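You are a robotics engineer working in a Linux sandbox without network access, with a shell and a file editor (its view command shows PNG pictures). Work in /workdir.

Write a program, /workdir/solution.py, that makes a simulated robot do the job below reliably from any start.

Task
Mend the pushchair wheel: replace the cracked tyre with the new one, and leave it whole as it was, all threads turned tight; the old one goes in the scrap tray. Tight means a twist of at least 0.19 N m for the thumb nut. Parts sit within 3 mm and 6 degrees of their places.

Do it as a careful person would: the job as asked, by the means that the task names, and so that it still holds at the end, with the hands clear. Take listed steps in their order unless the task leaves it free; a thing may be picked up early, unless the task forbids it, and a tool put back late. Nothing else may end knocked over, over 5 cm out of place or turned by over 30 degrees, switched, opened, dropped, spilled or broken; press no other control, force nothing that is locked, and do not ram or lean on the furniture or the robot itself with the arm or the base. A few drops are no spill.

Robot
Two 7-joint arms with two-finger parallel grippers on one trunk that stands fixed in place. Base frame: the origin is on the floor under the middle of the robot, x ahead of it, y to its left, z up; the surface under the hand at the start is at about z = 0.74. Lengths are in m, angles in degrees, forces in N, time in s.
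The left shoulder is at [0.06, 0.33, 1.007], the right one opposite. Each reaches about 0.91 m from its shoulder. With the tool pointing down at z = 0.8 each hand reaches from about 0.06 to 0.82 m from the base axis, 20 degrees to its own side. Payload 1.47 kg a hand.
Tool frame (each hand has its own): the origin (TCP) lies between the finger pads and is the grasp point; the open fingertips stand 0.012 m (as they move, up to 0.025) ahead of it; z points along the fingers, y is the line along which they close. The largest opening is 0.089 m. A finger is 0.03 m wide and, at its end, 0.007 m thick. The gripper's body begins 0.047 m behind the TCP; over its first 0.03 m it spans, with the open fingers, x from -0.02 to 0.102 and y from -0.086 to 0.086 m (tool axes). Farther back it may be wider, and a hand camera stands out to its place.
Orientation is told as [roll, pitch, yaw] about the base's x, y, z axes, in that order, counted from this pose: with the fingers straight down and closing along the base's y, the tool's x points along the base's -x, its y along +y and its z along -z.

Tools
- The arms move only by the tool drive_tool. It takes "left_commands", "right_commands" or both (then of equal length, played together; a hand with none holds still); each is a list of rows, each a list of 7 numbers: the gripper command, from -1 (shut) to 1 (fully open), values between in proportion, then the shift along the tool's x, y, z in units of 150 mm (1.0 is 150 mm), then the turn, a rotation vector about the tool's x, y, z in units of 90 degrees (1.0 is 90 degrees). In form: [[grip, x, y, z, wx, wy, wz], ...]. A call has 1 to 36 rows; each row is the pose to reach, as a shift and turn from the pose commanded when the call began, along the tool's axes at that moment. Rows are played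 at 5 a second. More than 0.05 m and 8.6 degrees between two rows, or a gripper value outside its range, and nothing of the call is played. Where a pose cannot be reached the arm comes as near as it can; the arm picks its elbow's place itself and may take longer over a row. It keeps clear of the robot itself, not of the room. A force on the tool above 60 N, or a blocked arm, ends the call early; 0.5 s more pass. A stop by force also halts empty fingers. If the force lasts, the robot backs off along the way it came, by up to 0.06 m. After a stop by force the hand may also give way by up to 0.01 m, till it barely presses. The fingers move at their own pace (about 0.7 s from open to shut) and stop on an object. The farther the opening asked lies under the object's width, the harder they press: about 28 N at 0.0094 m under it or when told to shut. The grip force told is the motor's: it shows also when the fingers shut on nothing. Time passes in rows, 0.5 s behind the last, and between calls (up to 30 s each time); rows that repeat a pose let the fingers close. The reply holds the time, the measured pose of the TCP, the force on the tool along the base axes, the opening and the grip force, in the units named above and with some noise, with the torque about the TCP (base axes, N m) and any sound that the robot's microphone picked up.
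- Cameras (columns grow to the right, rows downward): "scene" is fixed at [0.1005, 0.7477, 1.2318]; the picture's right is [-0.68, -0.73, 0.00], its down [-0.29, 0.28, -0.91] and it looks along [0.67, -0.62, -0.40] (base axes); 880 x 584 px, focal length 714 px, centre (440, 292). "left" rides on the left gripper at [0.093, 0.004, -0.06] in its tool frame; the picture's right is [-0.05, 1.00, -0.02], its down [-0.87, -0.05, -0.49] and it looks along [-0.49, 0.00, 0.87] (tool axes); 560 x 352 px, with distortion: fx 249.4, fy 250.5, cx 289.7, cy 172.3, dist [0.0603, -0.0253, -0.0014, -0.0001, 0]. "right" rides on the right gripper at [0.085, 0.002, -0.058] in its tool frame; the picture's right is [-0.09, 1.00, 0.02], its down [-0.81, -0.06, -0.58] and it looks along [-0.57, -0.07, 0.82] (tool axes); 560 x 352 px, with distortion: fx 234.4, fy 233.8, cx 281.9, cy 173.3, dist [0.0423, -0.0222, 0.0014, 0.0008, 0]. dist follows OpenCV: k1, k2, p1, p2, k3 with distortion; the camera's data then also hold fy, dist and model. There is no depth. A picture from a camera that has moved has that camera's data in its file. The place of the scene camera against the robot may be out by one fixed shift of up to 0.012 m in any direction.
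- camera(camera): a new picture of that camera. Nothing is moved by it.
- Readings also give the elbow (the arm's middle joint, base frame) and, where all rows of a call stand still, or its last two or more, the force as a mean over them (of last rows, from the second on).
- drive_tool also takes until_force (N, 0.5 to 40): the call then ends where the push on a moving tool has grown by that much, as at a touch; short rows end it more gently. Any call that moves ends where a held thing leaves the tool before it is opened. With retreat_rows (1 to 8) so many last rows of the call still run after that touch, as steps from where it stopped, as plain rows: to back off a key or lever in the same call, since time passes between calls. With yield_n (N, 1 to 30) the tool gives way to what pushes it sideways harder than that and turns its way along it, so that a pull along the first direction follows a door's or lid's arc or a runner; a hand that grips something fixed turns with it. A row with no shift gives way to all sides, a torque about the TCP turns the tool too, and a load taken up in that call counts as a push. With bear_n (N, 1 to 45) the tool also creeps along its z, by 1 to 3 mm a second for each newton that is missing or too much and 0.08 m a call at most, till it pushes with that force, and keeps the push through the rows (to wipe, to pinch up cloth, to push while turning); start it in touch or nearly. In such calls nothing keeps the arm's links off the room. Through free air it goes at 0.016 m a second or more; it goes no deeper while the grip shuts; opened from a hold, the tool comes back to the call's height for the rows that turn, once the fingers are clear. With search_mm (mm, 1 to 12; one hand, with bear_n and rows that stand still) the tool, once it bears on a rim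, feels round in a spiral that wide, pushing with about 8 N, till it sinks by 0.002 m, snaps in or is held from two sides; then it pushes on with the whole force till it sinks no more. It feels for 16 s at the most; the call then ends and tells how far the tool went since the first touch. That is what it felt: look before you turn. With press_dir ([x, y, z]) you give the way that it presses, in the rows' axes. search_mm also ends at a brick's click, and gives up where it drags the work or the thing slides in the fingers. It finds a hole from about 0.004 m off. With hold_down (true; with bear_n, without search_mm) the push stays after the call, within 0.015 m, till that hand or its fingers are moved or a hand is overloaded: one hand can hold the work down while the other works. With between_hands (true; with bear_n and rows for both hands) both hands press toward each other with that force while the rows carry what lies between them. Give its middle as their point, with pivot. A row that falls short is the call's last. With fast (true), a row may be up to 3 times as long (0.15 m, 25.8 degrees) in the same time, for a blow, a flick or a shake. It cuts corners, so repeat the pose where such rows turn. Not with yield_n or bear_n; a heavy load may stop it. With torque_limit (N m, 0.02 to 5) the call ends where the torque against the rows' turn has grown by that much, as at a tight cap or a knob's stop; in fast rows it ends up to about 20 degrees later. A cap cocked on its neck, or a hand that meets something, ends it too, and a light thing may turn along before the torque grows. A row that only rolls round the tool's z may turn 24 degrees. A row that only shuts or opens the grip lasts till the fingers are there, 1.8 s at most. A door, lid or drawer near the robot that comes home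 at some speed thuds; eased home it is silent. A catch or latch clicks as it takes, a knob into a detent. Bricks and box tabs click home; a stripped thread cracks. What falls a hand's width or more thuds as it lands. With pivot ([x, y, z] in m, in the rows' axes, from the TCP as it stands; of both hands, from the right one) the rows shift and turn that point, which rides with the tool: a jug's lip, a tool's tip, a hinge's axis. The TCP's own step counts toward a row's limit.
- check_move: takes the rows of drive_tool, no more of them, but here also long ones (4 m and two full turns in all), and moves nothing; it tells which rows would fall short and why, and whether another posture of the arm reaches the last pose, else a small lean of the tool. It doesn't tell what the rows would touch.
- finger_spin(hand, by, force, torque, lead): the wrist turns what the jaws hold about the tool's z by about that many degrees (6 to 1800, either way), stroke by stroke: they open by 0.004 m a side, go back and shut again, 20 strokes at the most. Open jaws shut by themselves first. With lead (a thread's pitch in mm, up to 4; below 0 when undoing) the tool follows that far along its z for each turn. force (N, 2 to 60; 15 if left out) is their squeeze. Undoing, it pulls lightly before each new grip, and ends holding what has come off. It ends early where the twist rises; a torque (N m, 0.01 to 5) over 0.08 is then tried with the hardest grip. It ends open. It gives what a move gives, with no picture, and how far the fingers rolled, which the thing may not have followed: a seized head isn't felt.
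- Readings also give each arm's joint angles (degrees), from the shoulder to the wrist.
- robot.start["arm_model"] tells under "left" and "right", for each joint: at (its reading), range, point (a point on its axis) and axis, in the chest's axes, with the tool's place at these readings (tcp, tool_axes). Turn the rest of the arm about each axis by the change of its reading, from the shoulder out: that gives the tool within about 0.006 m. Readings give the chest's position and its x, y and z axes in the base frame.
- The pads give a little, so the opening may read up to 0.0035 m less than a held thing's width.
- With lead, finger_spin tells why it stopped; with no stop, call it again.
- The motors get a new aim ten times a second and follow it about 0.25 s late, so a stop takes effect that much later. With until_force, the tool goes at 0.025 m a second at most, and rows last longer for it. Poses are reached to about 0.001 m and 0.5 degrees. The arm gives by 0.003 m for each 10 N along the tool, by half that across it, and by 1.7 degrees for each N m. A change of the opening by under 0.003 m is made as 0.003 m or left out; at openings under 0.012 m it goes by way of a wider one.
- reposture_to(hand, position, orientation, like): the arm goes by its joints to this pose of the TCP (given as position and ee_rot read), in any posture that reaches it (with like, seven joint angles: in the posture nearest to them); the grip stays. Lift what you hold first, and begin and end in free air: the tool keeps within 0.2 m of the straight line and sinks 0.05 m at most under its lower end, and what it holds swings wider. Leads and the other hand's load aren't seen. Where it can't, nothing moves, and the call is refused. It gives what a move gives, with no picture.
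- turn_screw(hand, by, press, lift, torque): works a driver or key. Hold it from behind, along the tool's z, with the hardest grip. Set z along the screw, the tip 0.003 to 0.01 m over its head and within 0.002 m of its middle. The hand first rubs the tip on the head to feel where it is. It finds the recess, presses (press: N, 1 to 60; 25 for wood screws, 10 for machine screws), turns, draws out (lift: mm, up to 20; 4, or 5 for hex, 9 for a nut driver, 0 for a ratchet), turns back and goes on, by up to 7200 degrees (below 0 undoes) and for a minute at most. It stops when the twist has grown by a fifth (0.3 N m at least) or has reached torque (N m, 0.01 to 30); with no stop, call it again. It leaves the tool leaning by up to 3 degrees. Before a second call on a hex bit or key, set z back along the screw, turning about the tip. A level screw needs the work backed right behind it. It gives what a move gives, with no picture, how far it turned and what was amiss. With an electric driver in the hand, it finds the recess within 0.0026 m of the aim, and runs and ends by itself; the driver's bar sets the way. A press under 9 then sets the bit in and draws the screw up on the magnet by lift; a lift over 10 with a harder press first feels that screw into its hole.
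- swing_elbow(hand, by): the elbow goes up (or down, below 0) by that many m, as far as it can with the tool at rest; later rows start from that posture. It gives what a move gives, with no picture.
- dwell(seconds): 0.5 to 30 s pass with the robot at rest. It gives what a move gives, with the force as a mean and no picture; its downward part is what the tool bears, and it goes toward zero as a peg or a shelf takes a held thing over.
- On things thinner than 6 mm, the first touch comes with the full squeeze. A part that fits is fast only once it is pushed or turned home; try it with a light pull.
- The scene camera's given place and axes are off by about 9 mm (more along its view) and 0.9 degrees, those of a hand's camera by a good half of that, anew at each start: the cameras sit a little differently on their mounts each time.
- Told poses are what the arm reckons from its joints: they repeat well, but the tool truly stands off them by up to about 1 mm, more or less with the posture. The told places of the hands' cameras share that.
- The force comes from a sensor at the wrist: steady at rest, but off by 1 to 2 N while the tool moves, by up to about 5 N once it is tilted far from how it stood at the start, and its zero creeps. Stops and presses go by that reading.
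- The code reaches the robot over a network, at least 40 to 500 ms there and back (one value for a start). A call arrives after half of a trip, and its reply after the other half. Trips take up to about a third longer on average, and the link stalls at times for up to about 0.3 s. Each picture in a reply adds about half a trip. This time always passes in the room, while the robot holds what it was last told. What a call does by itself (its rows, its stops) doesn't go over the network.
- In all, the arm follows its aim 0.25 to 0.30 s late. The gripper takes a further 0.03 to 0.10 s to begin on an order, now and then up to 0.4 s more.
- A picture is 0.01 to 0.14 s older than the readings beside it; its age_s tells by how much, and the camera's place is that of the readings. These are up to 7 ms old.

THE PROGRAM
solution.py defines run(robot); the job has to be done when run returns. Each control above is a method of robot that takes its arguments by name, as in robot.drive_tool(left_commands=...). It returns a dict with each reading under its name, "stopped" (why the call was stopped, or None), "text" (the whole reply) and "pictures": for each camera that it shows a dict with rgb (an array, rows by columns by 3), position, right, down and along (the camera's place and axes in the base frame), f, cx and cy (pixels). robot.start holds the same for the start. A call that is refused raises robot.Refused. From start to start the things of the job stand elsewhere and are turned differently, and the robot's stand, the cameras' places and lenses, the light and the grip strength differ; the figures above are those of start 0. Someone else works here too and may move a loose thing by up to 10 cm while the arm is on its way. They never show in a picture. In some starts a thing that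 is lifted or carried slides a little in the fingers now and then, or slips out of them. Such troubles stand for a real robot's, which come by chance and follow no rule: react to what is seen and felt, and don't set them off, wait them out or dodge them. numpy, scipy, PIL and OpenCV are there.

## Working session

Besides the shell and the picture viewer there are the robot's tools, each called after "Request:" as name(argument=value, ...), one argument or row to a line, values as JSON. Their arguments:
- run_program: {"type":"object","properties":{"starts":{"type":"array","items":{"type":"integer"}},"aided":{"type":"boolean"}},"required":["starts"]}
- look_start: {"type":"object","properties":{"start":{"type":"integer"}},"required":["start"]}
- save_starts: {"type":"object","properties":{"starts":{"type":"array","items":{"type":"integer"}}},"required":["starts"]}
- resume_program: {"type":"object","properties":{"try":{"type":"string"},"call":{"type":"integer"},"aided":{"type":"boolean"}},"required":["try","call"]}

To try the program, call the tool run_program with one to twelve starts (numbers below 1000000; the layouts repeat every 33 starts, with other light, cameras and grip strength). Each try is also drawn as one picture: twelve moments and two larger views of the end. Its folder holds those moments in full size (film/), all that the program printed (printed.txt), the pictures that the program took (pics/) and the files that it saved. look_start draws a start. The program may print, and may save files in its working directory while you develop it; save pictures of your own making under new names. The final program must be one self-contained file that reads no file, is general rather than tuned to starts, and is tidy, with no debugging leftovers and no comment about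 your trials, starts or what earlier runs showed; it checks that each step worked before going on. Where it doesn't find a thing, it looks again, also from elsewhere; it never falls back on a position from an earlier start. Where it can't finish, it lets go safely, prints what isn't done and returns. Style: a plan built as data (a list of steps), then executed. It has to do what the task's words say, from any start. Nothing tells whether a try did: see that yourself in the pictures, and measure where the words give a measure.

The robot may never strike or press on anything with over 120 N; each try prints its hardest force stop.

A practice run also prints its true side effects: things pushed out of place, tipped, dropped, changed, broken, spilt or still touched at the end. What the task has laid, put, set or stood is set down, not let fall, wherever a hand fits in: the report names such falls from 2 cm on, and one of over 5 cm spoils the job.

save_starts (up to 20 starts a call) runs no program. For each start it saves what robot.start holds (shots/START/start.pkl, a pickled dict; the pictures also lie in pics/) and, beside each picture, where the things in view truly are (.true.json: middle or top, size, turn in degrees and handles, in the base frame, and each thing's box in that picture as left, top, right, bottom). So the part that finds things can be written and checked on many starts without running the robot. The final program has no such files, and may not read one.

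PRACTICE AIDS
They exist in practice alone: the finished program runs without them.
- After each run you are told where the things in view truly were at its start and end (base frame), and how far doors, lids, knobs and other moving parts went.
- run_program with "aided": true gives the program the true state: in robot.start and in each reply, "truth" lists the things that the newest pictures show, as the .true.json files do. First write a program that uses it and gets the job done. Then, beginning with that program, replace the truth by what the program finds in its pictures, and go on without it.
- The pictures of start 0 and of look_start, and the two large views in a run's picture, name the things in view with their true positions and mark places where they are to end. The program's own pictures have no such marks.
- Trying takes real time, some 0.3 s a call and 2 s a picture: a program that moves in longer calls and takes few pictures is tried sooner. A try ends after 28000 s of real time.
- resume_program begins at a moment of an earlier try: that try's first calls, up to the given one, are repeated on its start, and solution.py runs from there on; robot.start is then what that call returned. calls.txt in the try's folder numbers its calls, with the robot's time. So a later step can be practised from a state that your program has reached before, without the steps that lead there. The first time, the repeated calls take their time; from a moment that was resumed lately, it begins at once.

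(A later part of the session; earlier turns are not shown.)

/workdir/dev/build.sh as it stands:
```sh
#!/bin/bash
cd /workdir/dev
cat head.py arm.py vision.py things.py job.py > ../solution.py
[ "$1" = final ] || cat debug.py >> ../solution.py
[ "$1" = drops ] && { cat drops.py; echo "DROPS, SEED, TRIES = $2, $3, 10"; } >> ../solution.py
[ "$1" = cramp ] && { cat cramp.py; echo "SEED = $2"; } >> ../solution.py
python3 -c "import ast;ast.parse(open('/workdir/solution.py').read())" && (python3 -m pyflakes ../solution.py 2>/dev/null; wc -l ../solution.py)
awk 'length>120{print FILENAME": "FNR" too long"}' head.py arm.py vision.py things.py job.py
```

```bash
cd /workdir/dev && ./build.sh final && wc ../solution.py
```

```text
1588 ../solution.py
 1588  9425 80787 ../solution.py
walls can stand 0.19 m beside a shoulder (starts 3,4): keep elbows |y|<0.45; idle hand high at 0.3 m ahead of shoulder. reposture_to(like) does not zero joint 3
old tyre jams on inner rim when lifted straight (sag) -> shift toward axle while lifting. nut let go at thread end catches: turn forward 150 deg first
dev/lg run pattern lines = read runs/*/log.txt
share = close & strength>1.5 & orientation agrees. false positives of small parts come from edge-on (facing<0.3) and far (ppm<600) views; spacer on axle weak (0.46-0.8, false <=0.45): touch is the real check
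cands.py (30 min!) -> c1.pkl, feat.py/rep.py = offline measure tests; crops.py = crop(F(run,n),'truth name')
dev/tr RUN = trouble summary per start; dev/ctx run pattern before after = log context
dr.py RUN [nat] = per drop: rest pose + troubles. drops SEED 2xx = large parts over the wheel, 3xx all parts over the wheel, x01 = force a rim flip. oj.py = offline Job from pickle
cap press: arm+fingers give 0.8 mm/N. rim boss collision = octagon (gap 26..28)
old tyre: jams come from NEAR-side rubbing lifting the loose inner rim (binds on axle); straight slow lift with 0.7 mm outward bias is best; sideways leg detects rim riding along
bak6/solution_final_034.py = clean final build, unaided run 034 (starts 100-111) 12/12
```

```bash
cd /workdir && sed -n 1,520p solution.py
```

```text
"""Mends the pushchair wheel: strips it, swaps the tyre and builds it up again.

Lengths are in metres and angles in degrees, unless they are rotation vectors. A thing's "foot" is the
middle of its underside.
"""
from collections import namedtuple
from dataclasses import dataclass, replace
from itertools import product

import cv2
import numpy as np
from scipy.ndimage import binary_opening, distance_transform_edt
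from scipy.spatial.transform import Rotation

# ---------------------------------------------------------------- geometry

UP = np.array([0.0, 0.0, 1.0])
UPRIGHT = np.eye(3)
TOOL_DOWN = np.diag([-1.0, 1.0, -1.0])


class Trouble(Exception):
    """A step did not work out."""


def unit(vectors):
    return vectors / np.maximum(np.linalg.norm(vectors, axis=-1, keepdims=True), 1e-12)


def turned(rotation_vector):
    return Rotation.from_rotvec(rotation_vector).as_matrix()


def tool_axes(angles):
    return Rotation.from_euler("xyz", angles, degrees=True).as_matrix() @ TOOL_DOWN


def heading(degrees):
    return np.array([np.cos(np.radians(degrees)), np.sin(np.radians(degrees)), 0.0])


def bearing(vector):
    return float(np.degrees(np.arctan2(vector[1], vector[0])))


def wrap(angle, period=360.0):
    return (angle + period / 2) % period - period / 2


def apart(a, b):
    """The level distance between places."""
    return np.linalg.norm(np.asarray(a)[..., :2] - np.asarray(b)[..., :2], axis=-1)


def at_height(place, z):
    return np.array([place[0], place[1], z])


def lean(axes):
    return float(np.degrees(np.arccos(np.clip(axes[2, 2], -1, 1))))


def tipped(toward, degrees):
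    """The turn that tips the z axis toward a bearing."""
    return turned(np.radians(degrees) * heading(toward + 90))


def spun(degrees):
    return turned(np.radians(degrees) * UP)


def level_grid(middle, reach, pitch, levels=(0.0,)):
    steps = np.arange(-round(reach / pitch), round(reach / pitch) + 1) * pitch
    return middle + np.stack(np.meshgrid(steps, steps, levels, indexing="ij"), -1).reshape(-1, 3)


def ring(radius, height, count, phase=0.0):
    angles = phase + np.linspace(0, 2 * np.pi, count, endpoint=False)
    return np.stack([radius * np.cos(angles), radius * np.sin(angles), np.full(count, height)], -1)


def ray_radii(points, eye, bottom, top):
    """How near to and how far from the z axis the lines of sight run between two heights."""
    ray = eye - points
    rise = np.where(np.abs(ray[:, 2]) < 1e-9, 1e-9, ray[:, 2])
    a, b = (bottom - points[:, 2]) / rise, (top - points[:, 2]) / rise
    enter, leave = np.clip(np.minimum(a, b), 0, 1), np.clip(np.maximum(a, b), 0, 1)
    nearest = -(points[:, :2] * ray[:, :2]).sum(-1) / np.maximum((ray[:, :2] ** 2).sum(-1), 1e-12)
    radii = [np.linalg.norm(points[:, :2] + t[:, None] * ray[:, :2], axis=-1)
             for t in (np.clip(nearest, enter, leave), enter, leave)]
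    crosses = leave - enter > 1e-4
    return np.where(crosses, radii[0], np.inf), np.where(crosses, np.maximum(radii[1], radii[2]), 0.0)



def room_at(points, drums):
    """How far points lie from the nearest of some upright drums, given as rows of x, y, top, radius and bottom."""
    over_or_under = np.maximum(points[:, 2:] - drums[:, 2], drums[:, 4] - points[:, 2:])
    return np.maximum(apart(points[:, None], drums) - drums[:, 3], over_or_under).min(1, initial=1)

# ---------------------------------------------------------------- arms

FULL_GAP = 0.089
HAND_LENGTH = 0.247
PAD_DEPTH = 0.02  # ahead of the TCP, where the parts are pinched
SHOULDERS = {"left": np.array([0.06, 0.33, 1.007]), "right": np.array([0.06, -0.33, 1.007])}
ELBOW_UP = (0, -25, 0, 95, 0, 110)  # the first six joints, with the hand pointing down before the shoulder
FEELING_OPTIONS = {"until_force", "bear_n"}


def tip_length(gap):
    """How far the fingertips stand ahead of the TCP at this opening."""
    return float(np.interp(gap, [0, 0.02, 0.03, 0.045, 0.06, 0.089],
                           [0.0248, 0.0257, 0.0253, 0.0241, 0.0217, 0.0128]))


def hand_underside(gap):
    """Points on the fingers as they close, the gripper's body, its camera and the wrist, in the tool's axes."""
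    finger = {0.025: (-0.008, -0.004, 0, 0.012), 0.005: (0, 0.018), -0.015: (0.03, 0.045)}  # z: outside the pad
    fingers = [(x, side * (gap / 2 + outside), z) for x in np.linspace(-0.015, 0.015, 5) for side in (-1, 1)
               for z in finger for outside in finger[z]]
    body = [(x, y, -0.045) for x in np.linspace(-0.025, 0.06, 5) for y in np.linspace(-0.086, 0.086, 9)]
    camera = [(x, y, -0.04) for x in (0.08, 0.1, 0.12) for y in np.linspace(-0.04, 0.04, 5)]
    return np.vstack([fingers + body + camera] + [ring(0.045, z, 8) for z in (-0.09, -0.13, -0.17)])


class Arm:
    """One arm, moved to poses in the base frame: a place and [roll, pitch, yaw], the yaw unwrapped."""

    def __init__(self, robot, side, readings):
        self.robot, self.side, self.readings = robot, side, readings
        self.shoulder = SHOULDERS[side]
        self.wrist_sense = 1 if side == "left" else -1
        self.grip, self.hold, self.fell_short = 1.0, None, False
        self.mount = np.zeros(6)
        self.sound = ""
        self.caution = 0.0  # taken off the reach, after a place has proved too far
        self.resync()

    def read(self, name):
        return np.array(self.readings[f"{self.side}_{name}"], float)

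    @property
    def place(self):
        return self.read("position")

    @property
    def axes(self):
        return tool_axes(self.read("ee_rot"))

    @property
    def gap(self):
        return float(self.read("finger_gap"))

    @property
    def yaw(self):
        return float(self.aim_angles[2])

    @property
    def contorted(self):
        return self.fell_short or abs(self.aim_angles[0]) > 25 or self.read("joint angles")[5] < 0

    def azimuth(self, place):
        return bearing(place - self.shoulder)

    def spare_reach(self, places, z):
        """How much farther out than these places the hand could go at this height, pointing down."""
        wrist_rise = z + HAND_LENGTH - self.shoulder[2]
        return 0.076 + np.sqrt(max(0.649 ** 2 - wrist_rise ** 2, 0.0)) - apart(places, self.shoulder) - self.caution

    def spare_leaning(self, place, angles, z):
        """The same for a hand that leans."""
        return self.spare_reach(place - HAND_LENGTH * tool_axes(angles)[:, 2], z) - 0.0005 * np.hypot(*angles[:2])

    def drawn_in(self, place, spare):
        """The nearest place that leaves the arm this much reach to spare, and does not fold it back."""
        outward = max(min(self.spare_reach(place, place[2]) - spare, 0), 0.3 - apart(place, self.shoulder))
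        return place + outward * heading(self.azimuth(place))

    def nearest_reached(self, place):
        """The nearest place that the hand reaches pointing down, without the arm crossing the other."""
        return self.drawn_in(np.clip(place, self.shoulder + [0.24, -0.46, -1], self.shoulder + [1, 0.46, 1]), 0.008)

    def resync(self):
        """Takes the measured pose for the commanded one; the last joint tells which turn the yaw is in."""
        self.aim, self.aim_angles, self.arrivals = self.place, self.read("ee_rot"), 0
        guess = self.azimuth(self.aim) + self.wrist_sense * self.read("joint angles")[6] - 180
        self.aim_angles[2] = guess + wrap(self.aim_angles[2] - guess)

    def call(self, control, **arguments):
        reply = getattr(self.robot, control)(**arguments)
        self.readings.update(reply)
        self.sound = next((line for line in reply["text"].splitlines() if line.startswith("heard")), self.sound)
        return reply

    def last_heard(self, sound):
        return sound in self.sound

    def play(self, poses, **options):
        """Plays (place, angles) rows. Returns why they were stopped, which only rows that feel may be."""
        axes = tool_axes(self.aim_angles)
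        rows = []
        for place, angles in poses:
            turn = Rotation.from_matrix(axes.T @ tool_axes(angles)).as_rotvec(degrees=True)
            rows.append([float(v) for v in (self.grip, *(axes.T @ (place - self.aim) / 0.15), *(turn / 90))])
        stopped = self.call("drive_tool", **{f"{self.side}_commands": rows}, **options)["stopped"]
        feeling, way = FEELING_OPTIONS & set(options), np.linalg.norm(poses[-1][0] - self.aim)
        self.aim, self.aim_angles = poses[-1]
        miss = self.place - self.aim
        if stopped or "bear_n" in options or (not feeling and np.linalg.norm(miss) > 0.015):
            self.resync()
            if not feeling:
                self.fell_short = not stopped
                self.caution = min(self.caution + 0.01 * self.fell_short, 0.04)
                raise Trouble(f"the {self.side} arm did not arrive: {stopped or 'the place is out of reach'}")
        elif way > 0.005 and not feeling:
            # Rows count from the commanded pose, which a stop loses: the mean miss since then restores it.
            self.arrivals += 1
            self.aim = self.aim + miss / self.arrivals
            self.aim_angles = self.aim_angles + wrap(self.read("ee_rot") - self.aim_angles) / self.arrivals
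        return stopped

    def move(self, *places, angles=None, gap=None, step=0.04, rest=0, **options):
        """Goes along straight lines through the places, turning on the way to the first."""
        if gap is not None:
            self.grip = float(np.clip(2 * gap / FULL_GAP - 1, -1, 1))
        angles = self.aim_angles if angles is None else np.array(angles, float)
        poses = [(self.aim, self.aim_angles)]
        for place in places or [self.aim]:
            start, start_angles = poses[-1]
            way, turn = place - start, angles - start_angles
            count = int(max(1, np.ceil(np.linalg.norm(way) / step), np.ceil(np.abs(turn).sum() / 8)))
            poses += [(start + way * k / count, start_angles + turn * k / count) for k in [*range(1, count + 1), count]]
        poses = poses[1:-1] + [poses[-1]] * rest
        while poses:
            count = 1
            while count < min(36, len(poses)) and np.abs(poses[count][1] - self.aim_angles).sum() < 170:
                count += 1
            stopped = self.play(poses[:count], **options)
            if stopped:
                return stopped
            poses = poses[count:]
        return None

    def raise_elbow(self):
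        """Brings an elbow that has strayed sideways back over the line from the shoulder to the hand."""
        if abs(np.cross(heading(self.azimuth(self.place)), self.read("elbow") - self.shoulder)[2]) > 0.04:
            self.call("swing_elbow", hand=self.side, by=0.2)

    def reposture(self, place, yaw):
        """Goes to a place by the joints, which frees those that have run to their ends."""
        self.call("reposture_to", hand=self.side, position=place.tolist(), orientation=[0, 0, yaw],
                  like=[*ELBOW_UP, self.wrist_sense * (yaw - self.azimuth(place) + 180)])
        self.fell_short = False
        self.resync()

    def feel_down(self, lowest, force=3.0, step=0.002):
        """Sinks straight onto a place. Returns whether something was touched on the way."""
        over = at_height(lowest, max(self.aim[2], lowest[2]))
        return bool(self.move(over, lowest, step=step, until_force=force))

    def spin(self, **options):
        """Turns what lies between the jaws, stroke by stroke. Returns why that ended, if it ended early."""
        stopped = self.call("finger_spin", hand=self.side, **options)["stopped"]
        self.resync()
        self.grip = -1.0 if self.read("finger_force") > 5 else 2 * self.gap / FULL_GAP - 1
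        return stopped or ""


# ---------------------------------------------------------------- seeing

Sighting = namedtuple("Sighting", "share foot axes")
UNSEEN = Sighting(0.0, None, None)
EDGE_ON = 0.3  # what faces the camera less than this looks like any pair of lines
NEAR, FAR = (5, 3, 2, 1.5), (12, 8, 5, 3, 2, 1.5, 1.5)  # how many pixels off a contour edges are sought, round by round


def sample(image, pixels, border=cv2.BORDER_REPLICATE):
    flat = np.clip(pixels, -9, 2000).astype(np.float32).reshape(-1, 2)
    grid = np.resize(flat, (len(flat) // 1000 + 1, 1000, 2))
    values = cv2.remap(image, grid, None, cv2.INTER_LINEAR, borderMode=border)
    return values.reshape(-1, *image.shape[2:])[:len(flat)].reshape(pixels.shape[:-1] + image.shape[2:])


def doubled(directions):
    """Unit vectors at twice the angles, so that opposite directions become the same."""
    x, y = directions.T
    return np.stack([x * x - y * y, 2 * x * y], -1)


class View:
    """A picture with its camera and, for a hand's camera, the pose and the opening of that hand."""

    def __init__(self, picture, hand=None, mount=np.zeros(6)):
        self.picture, self.hand, self.tyre_in_hand = picture, hand, None
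        self.rgb = np.asarray(picture["rgb"], np.float32)
        red, green, blue = np.moveaxis(cv2.GaussianBlur(self.rgb, (0, 0), 0.7), -1, 0)
        self.channels = np.dstack([(red + green + blue) / 3, 0.9 * (red - green), 0.9 * ((red + green) / 2 - blue)])
        u, _, v = np.linalg.svd(np.array([picture["right"], picture["down"], picture["along"]], float))
        self.told_axes = u @ v
        self.directions = self.edge_directions(0.8)
        self.remount(mount)

    def remount(self, mount):
        """Corrects the told camera by a shift and a turn in its own axes."""
        self.position = np.asarray(self.picture["position"], float) + self.told_axes.T @ mount[:3]
        self.axes = turned(mount[3:]) @ self.told_axes

    def project(self, points):
        local = (points - self.position) @ self.axes.T
        depth = np.maximum(local[..., 2], 1e-3)
        x, y = local[..., 0] / depth, local[..., 1] / depth
        if "dist" in self.picture:
            k1, k2, p1, p2 = self.picture["dist"][:4]
            r2 = np.minimum(x * x + y * y, 2.5)
            radial = 1 + k1 * r2 + k2 * r2 * r2
            x, y = (x * radial + 2 * p1 * x * y + p2 * (r2 + 2 * x * x),
                    y * radial + p1 * (r2 + 2 * y * y) + 2 * p2 * x * y)
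        f = self.picture["f"]
        return np.stack([f * x + self.picture["cx"], self.picture.get("fy", f) * y + self.picture["cy"]], -1) - 0.5

    def normals(self, points, tangents):
        return unit(self.project(points + 1e-4 * tangents) - self.project(points)) @ [[0, 1], [-1, 0]]

    def facing(self, feet, axes):
        """How squarely things in this attitude show their top (1) or their underside (-1)."""
        return unit(self.position - feet) @ axes[:, 2]

    def shows(self, points):
        """Which points lie in the picture, and behind neither the fingers nor a tyre that they hold."""
        pixels = self.project(points)
        height, width = self.rgb.shape[:2]
        seen = ((pixels >= 3) & (pixels <= [width - 4, height - 4])).all(-1)
        if self.hand:
            place, axes, gap = self.hand
            start, eye = (points - place) @ axes, (self.position - place) @ axes
            inverse = 1 / (eye - start + 1e-12)
            for side in (-1, 1):
                for wide, inner, outer, short in ((0.0165, -0.0003, 0.010, -0.001), (0.0165, -0.0003, 0.018, 0.008),
                                                  (0.019, -0.012, 0.045, 0.042)):
                    a = (np.array([-wide, side * (gap / 2 + inner), -0.06]) - start) * inverse
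                    b = (np.array([wide, side * (gap / 2 + outer), tip_length(gap) - short]) - start) * inverse
                    enter, leave = np.minimum(a, b).max(-1), np.maximum(a, b).min(-1)
                    seen &= ~((leave > enter) & (leave > 0) & (enter < 1))
        if self.tyre_in_hand:
            foot, axes = self.tyre_in_hand
            near, far = ray_radii((points - foot) @ axes, (self.position - foot) @ axes, 0, 0.03)
            seen &= (near > 0.072) | (far < 0.048)
        return seen

    def coloured(self, hue=(-180, 180), saturation=(0, 1), value=(0, 1)):
        """A mask of the pixels whose colour lies in these ranges."""
        h, s, v = np.moveaxis(cv2.cvtColor(cv2.GaussianBlur(self.rgb, (0, 0), 1) / 255, cv2.COLOR_RGB2HSV), -1, 0)
        inside = [(low <= x) & (x <= high) for x, (low, high) in ((wrap(h), hue), (s, saturation), (v, value))]
        return np.all(inside, axis=0).astype(np.float32)

    def edge_directions(self, blur):
        """Per pixel, the doubled direction across the edge, short where the edge is faint."""
        across, down = (cv2.Sobel(self.channels, cv2.CV_32F, *order, scale=1 / 8) for order in ((1, 0), (0, 1)))
        tensor = np.dstack([(across ** 2 - down ** 2).sum(-1), (2 * across * down).sum(-1)])
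        tensor = cv2.GaussianBlur(tensor, (0, 0), blur)
        return tensor / (np.linalg.norm(tensor, axis=-1, keepdims=True) + 4.0)

    def find_edges(self, pixels, normals, span):
        """Per pixel, of the strongest colour edge along its normal: how far off, how strong, how well in line."""
        offsets = np.arange(-span - 1.0, span + 1.01, 0.5)
        along = normals @ [[0, 1], [-1, 0]]
        lines = pixels[:, None] + offsets[None, :, None] * normals[:, None]
        profile = sum(sample(self.channels, lines + k * along[:, None]) for k in (-1, 0, 1)) / 3
        slope = np.linalg.norm(profile[:, 2:] - profile[:, :-2], axis=-1)
        offsets, middle, before, after = offsets[2:-2], slope[:, 1:-1], slope[:, :-2], slope[:, 2:]
        peaks = (middle >= before) & (middle > after)
        rows, best = np.arange(len(pixels)), np.argmax(peaks * middle * np.exp(-0.7 * (offsets / span) ** 2), 1)
        a, b, c = before[rows, best], middle[rows, best], after[rows, best]
        found = offsets[best] + np.clip(0.25 * (a - c) / np.minimum(a - 2 * b + c, -1e-6), -0.25, 0.25)
        in_line = (unit(sample(self.directions, pixels + found[:, None] * normals)) * doubled(normals)).sum(-1)
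        return found, b * peaks[rows, best], in_line


@dataclass(frozen=True, eq=False)
class Round:
    """A turned shape in its own axes, with its foot at the origin.

    core and circles are (radius, height): where its colour shows, and its edges. drums, which hide what
    lies behind them, and the bore are (radius, bottom, top). tread is (ring radius, tube radius, height).
    """

    core: tuple
    circles: list
    drums: list = ()
    bore: tuple = None
    tread: tuple = None

    @property
    def face(self):
        return ring(*self.core, 8)

    def contour(self, eye):
        """Points and tangents of the edges that an eye at this place sees."""
        points, tangents = [], []
        facing = np.arctan2(eye[1], eye[0])
        for radius, height in self.circles:
            out = ring(1.0, 0.0, int(24 + 1200 * radius), facing)
            points.append(radius * out + height * UP)
            tangents.append(np.cross(UP, out))
        for radius, bottom, top in self.drums:
            spread = np.arccos(min(1.0, radius / max(np.hypot(eye[0], eye[1]), 1e-9)))
            heights = np.arange(bottom + 0.002, top - 0.001, 0.002)
            if spread > 0.8 and (radius, bottom) in self.circles:
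                for angle in (facing - spread, facing + spread):
                    points.append(radius * heading(np.degrees(angle)) + heights[:, None] * UP)
                    tangents.append(np.tile(UP, (len(heights), 1)))
        inner = sum(map(len, points))
        if self.tread:
            radius, tube, height = self.tread
            out = ring(1.0, 0.0, 110)
            sight = eye - radius * out - height * UP
            across, upward = (sight * out).sum(-1), sight[:, 2]
            graze = np.arctan2(upward, across) - np.arccos(np.minimum(1.0, tube / np.hypot(across, upward)))
            points.append((radius + tube * np.cos(graze))[:, None] * out + np.outer(height + tube * np.sin(graze), UP))
            tangents.append(np.gradient(points[-1], axis=0))
        points, tangents = np.vstack(points), np.vstack(tangents)
        seen = np.ones(len(points), bool)
        for radius, bottom, top in self.drums:
            seen &= ray_radii(points, eye, bottom, top)[0] > radius - 0.0002
        if self.bore:
            seen[:inner] &= ray_radii(points[:inner], eye, *self.bore[1:])[1] < self.bore[0] + 0.0002
        return points[seen], unit(tangents[seen])


class Square:
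    """A square tray with round corners; points is its top edge."""

    def __init__(self, half, corner, height):
        straight = np.linspace(corner - half, half - corner, 30)
        angles = np.linspace(0, np.pi / 2, 7)[1:-1]
        quarter = np.vstack([np.stack([half + 0 * straight, straight], -1),
                             half - corner + corner * np.stack([np.cos(angles), np.sin(angles)], -1)])
        flat = np.vstack([quarter @ np.linalg.matrix_power([[0, 1], [-1, 0]], k) for k in range(4)])
        self.points = np.column_stack([flat, np.full(len(flat), height)])
        self.tangents = unit(np.roll(self.points, -1, 0) - np.roll(self.points, 1, 0))
        self.face = ring(0.85 * half, height / 2, 12)

    def contour(self, eye):
        """The outline: the top edge of the walls that face away from the eye, the bottom edge of the others."""
        facing = ((eye - self.points) * np.cross(self.tangents, UP)).sum(-1) > 0
        return np.where(facing[:, None], self.points * [1, 1, 0], self.points), self.tangents


def match_contours(views, shape, pose_of, slack, spans, mount_of=None):
    """Fits numbers, which pose_of turns into a foot and axes, so that the shape's contour meets the edges.

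    slack tells how far each number may stray from nought. Returns the numbers and the share of the
    contour that lies on an edge.
    """
    slack = np.array(slack, float)
    numbers, share = np.zeros(len(slack)), 0.0

    def posed(values):
        for view in views if mount_of else ():
            view.remount(mount_of(values))
        return pose_of(values)

    def misses(values):
        foot, axes = posed(values)
        return np.concatenate([(view.project(foot + points @ axes.T) * normals).sum(-1) - targets
                               for view, points, normals, targets, _ in marks])

    for span in spans:
        foot, axes = posed(numbers)
        marks = []
        for view in views:
            points, tangents = shape.contour((view.position - foot) @ axes)
            seen = view.shows(foot + points @ axes.T)
            if seen.sum() < max(15, 0.3 * len(seen)):
                return numbers, 0.0
            points, tangents = points[seen], tangents[seen]
            pixels = view.project(foot + points @ axes.T)
            normals = view.normals(foot + points @ axes.T, tangents @ axes.T)
            offsets, *quality = view.find_edges(pixels, normals, span)
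            marks.append((view, points, normals, (pixels * normals).sum(-1) + offsets, quality))
        strength, in_line = np.hstack([quality for *_, quality in marks])
        for _ in range(3):
            miss = misses(numbers)
            slopes = np.stack([(misses(numbers + step) - miss) / 1e-5 for step in 1e-5 * np.eye(len(slack))], -1)
            weights = np.clip(strength / 8 - 0.15, 0, 1) / (1 + (miss / (0.4 * span)) ** 2) ** 2
            numbers = numbers - np.linalg.solve(slopes.T @ (weights[:, None] * slopes) + np.diag(slack ** -2),
                                                slopes.T @ (weights * miss) + numbers / slack ** 2)
        pixels_per_metre = views[0].picture["f"] / np.linalg.norm(views[0].position - foot)
        close = np.abs(misses(numbers)) < max(0.9, 0.0006 * pixels_per_metre)
        share = float(np.mean(close & (strength > np.where(in_line > 0.3, 1.5, 4.0))))
    return numbers, share


def fit_pose(view, shape, foot, axes, slack, frame=UPRIGHT, spans=NEAR):
    """Refines a pose; slack holds three shifts and three turns (radians) along the frame's axes."""
    def pose_of(numbers):
        return foot + frame @ numbers[:3], turned(frame @ numbers[3:]) @ axes

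    numbers, share = match_contours([view], shape, pose_of, np.maximum(slack, 1e-5), spans)
    return Sighting(share, *pose_of(numbers))


def where_coloured(view, mask, feet, face):
    """The feet at which five or more of the face's points show the mask's colour."""
    misses = np.zeros(len(feet))
    for point in face:
        misses += 1 - sample(mask, view.project(feet + point), cv2.BORDER_CONSTANT)
        feet, misses = (kept[misses < len(face) - 4.2] for kept in (feet, misses))
    return feet


def search(view, shape, colour, feet, slack, attitudes=(UPRIGHT,), frame=UPRIGHT, coarse=False):
    """Tries the shape at those of the feet where its colour shows, and refines the likeliest poses.

    feet is one set of places for all the attitudes, or a set for each.
    """
    blur, stride, kept, spans = (2.5, 3, 16, FAR) if coarse else (0.8, 1, 4, NEAR)
    mask, directions, likely = view.coloured(**colour), view.edge_directions(blur), []
    for axes, places in zip(attitudes, np.broadcast_to(feet, (len(attitudes), *np.shape(feet)[-2:]))):
```

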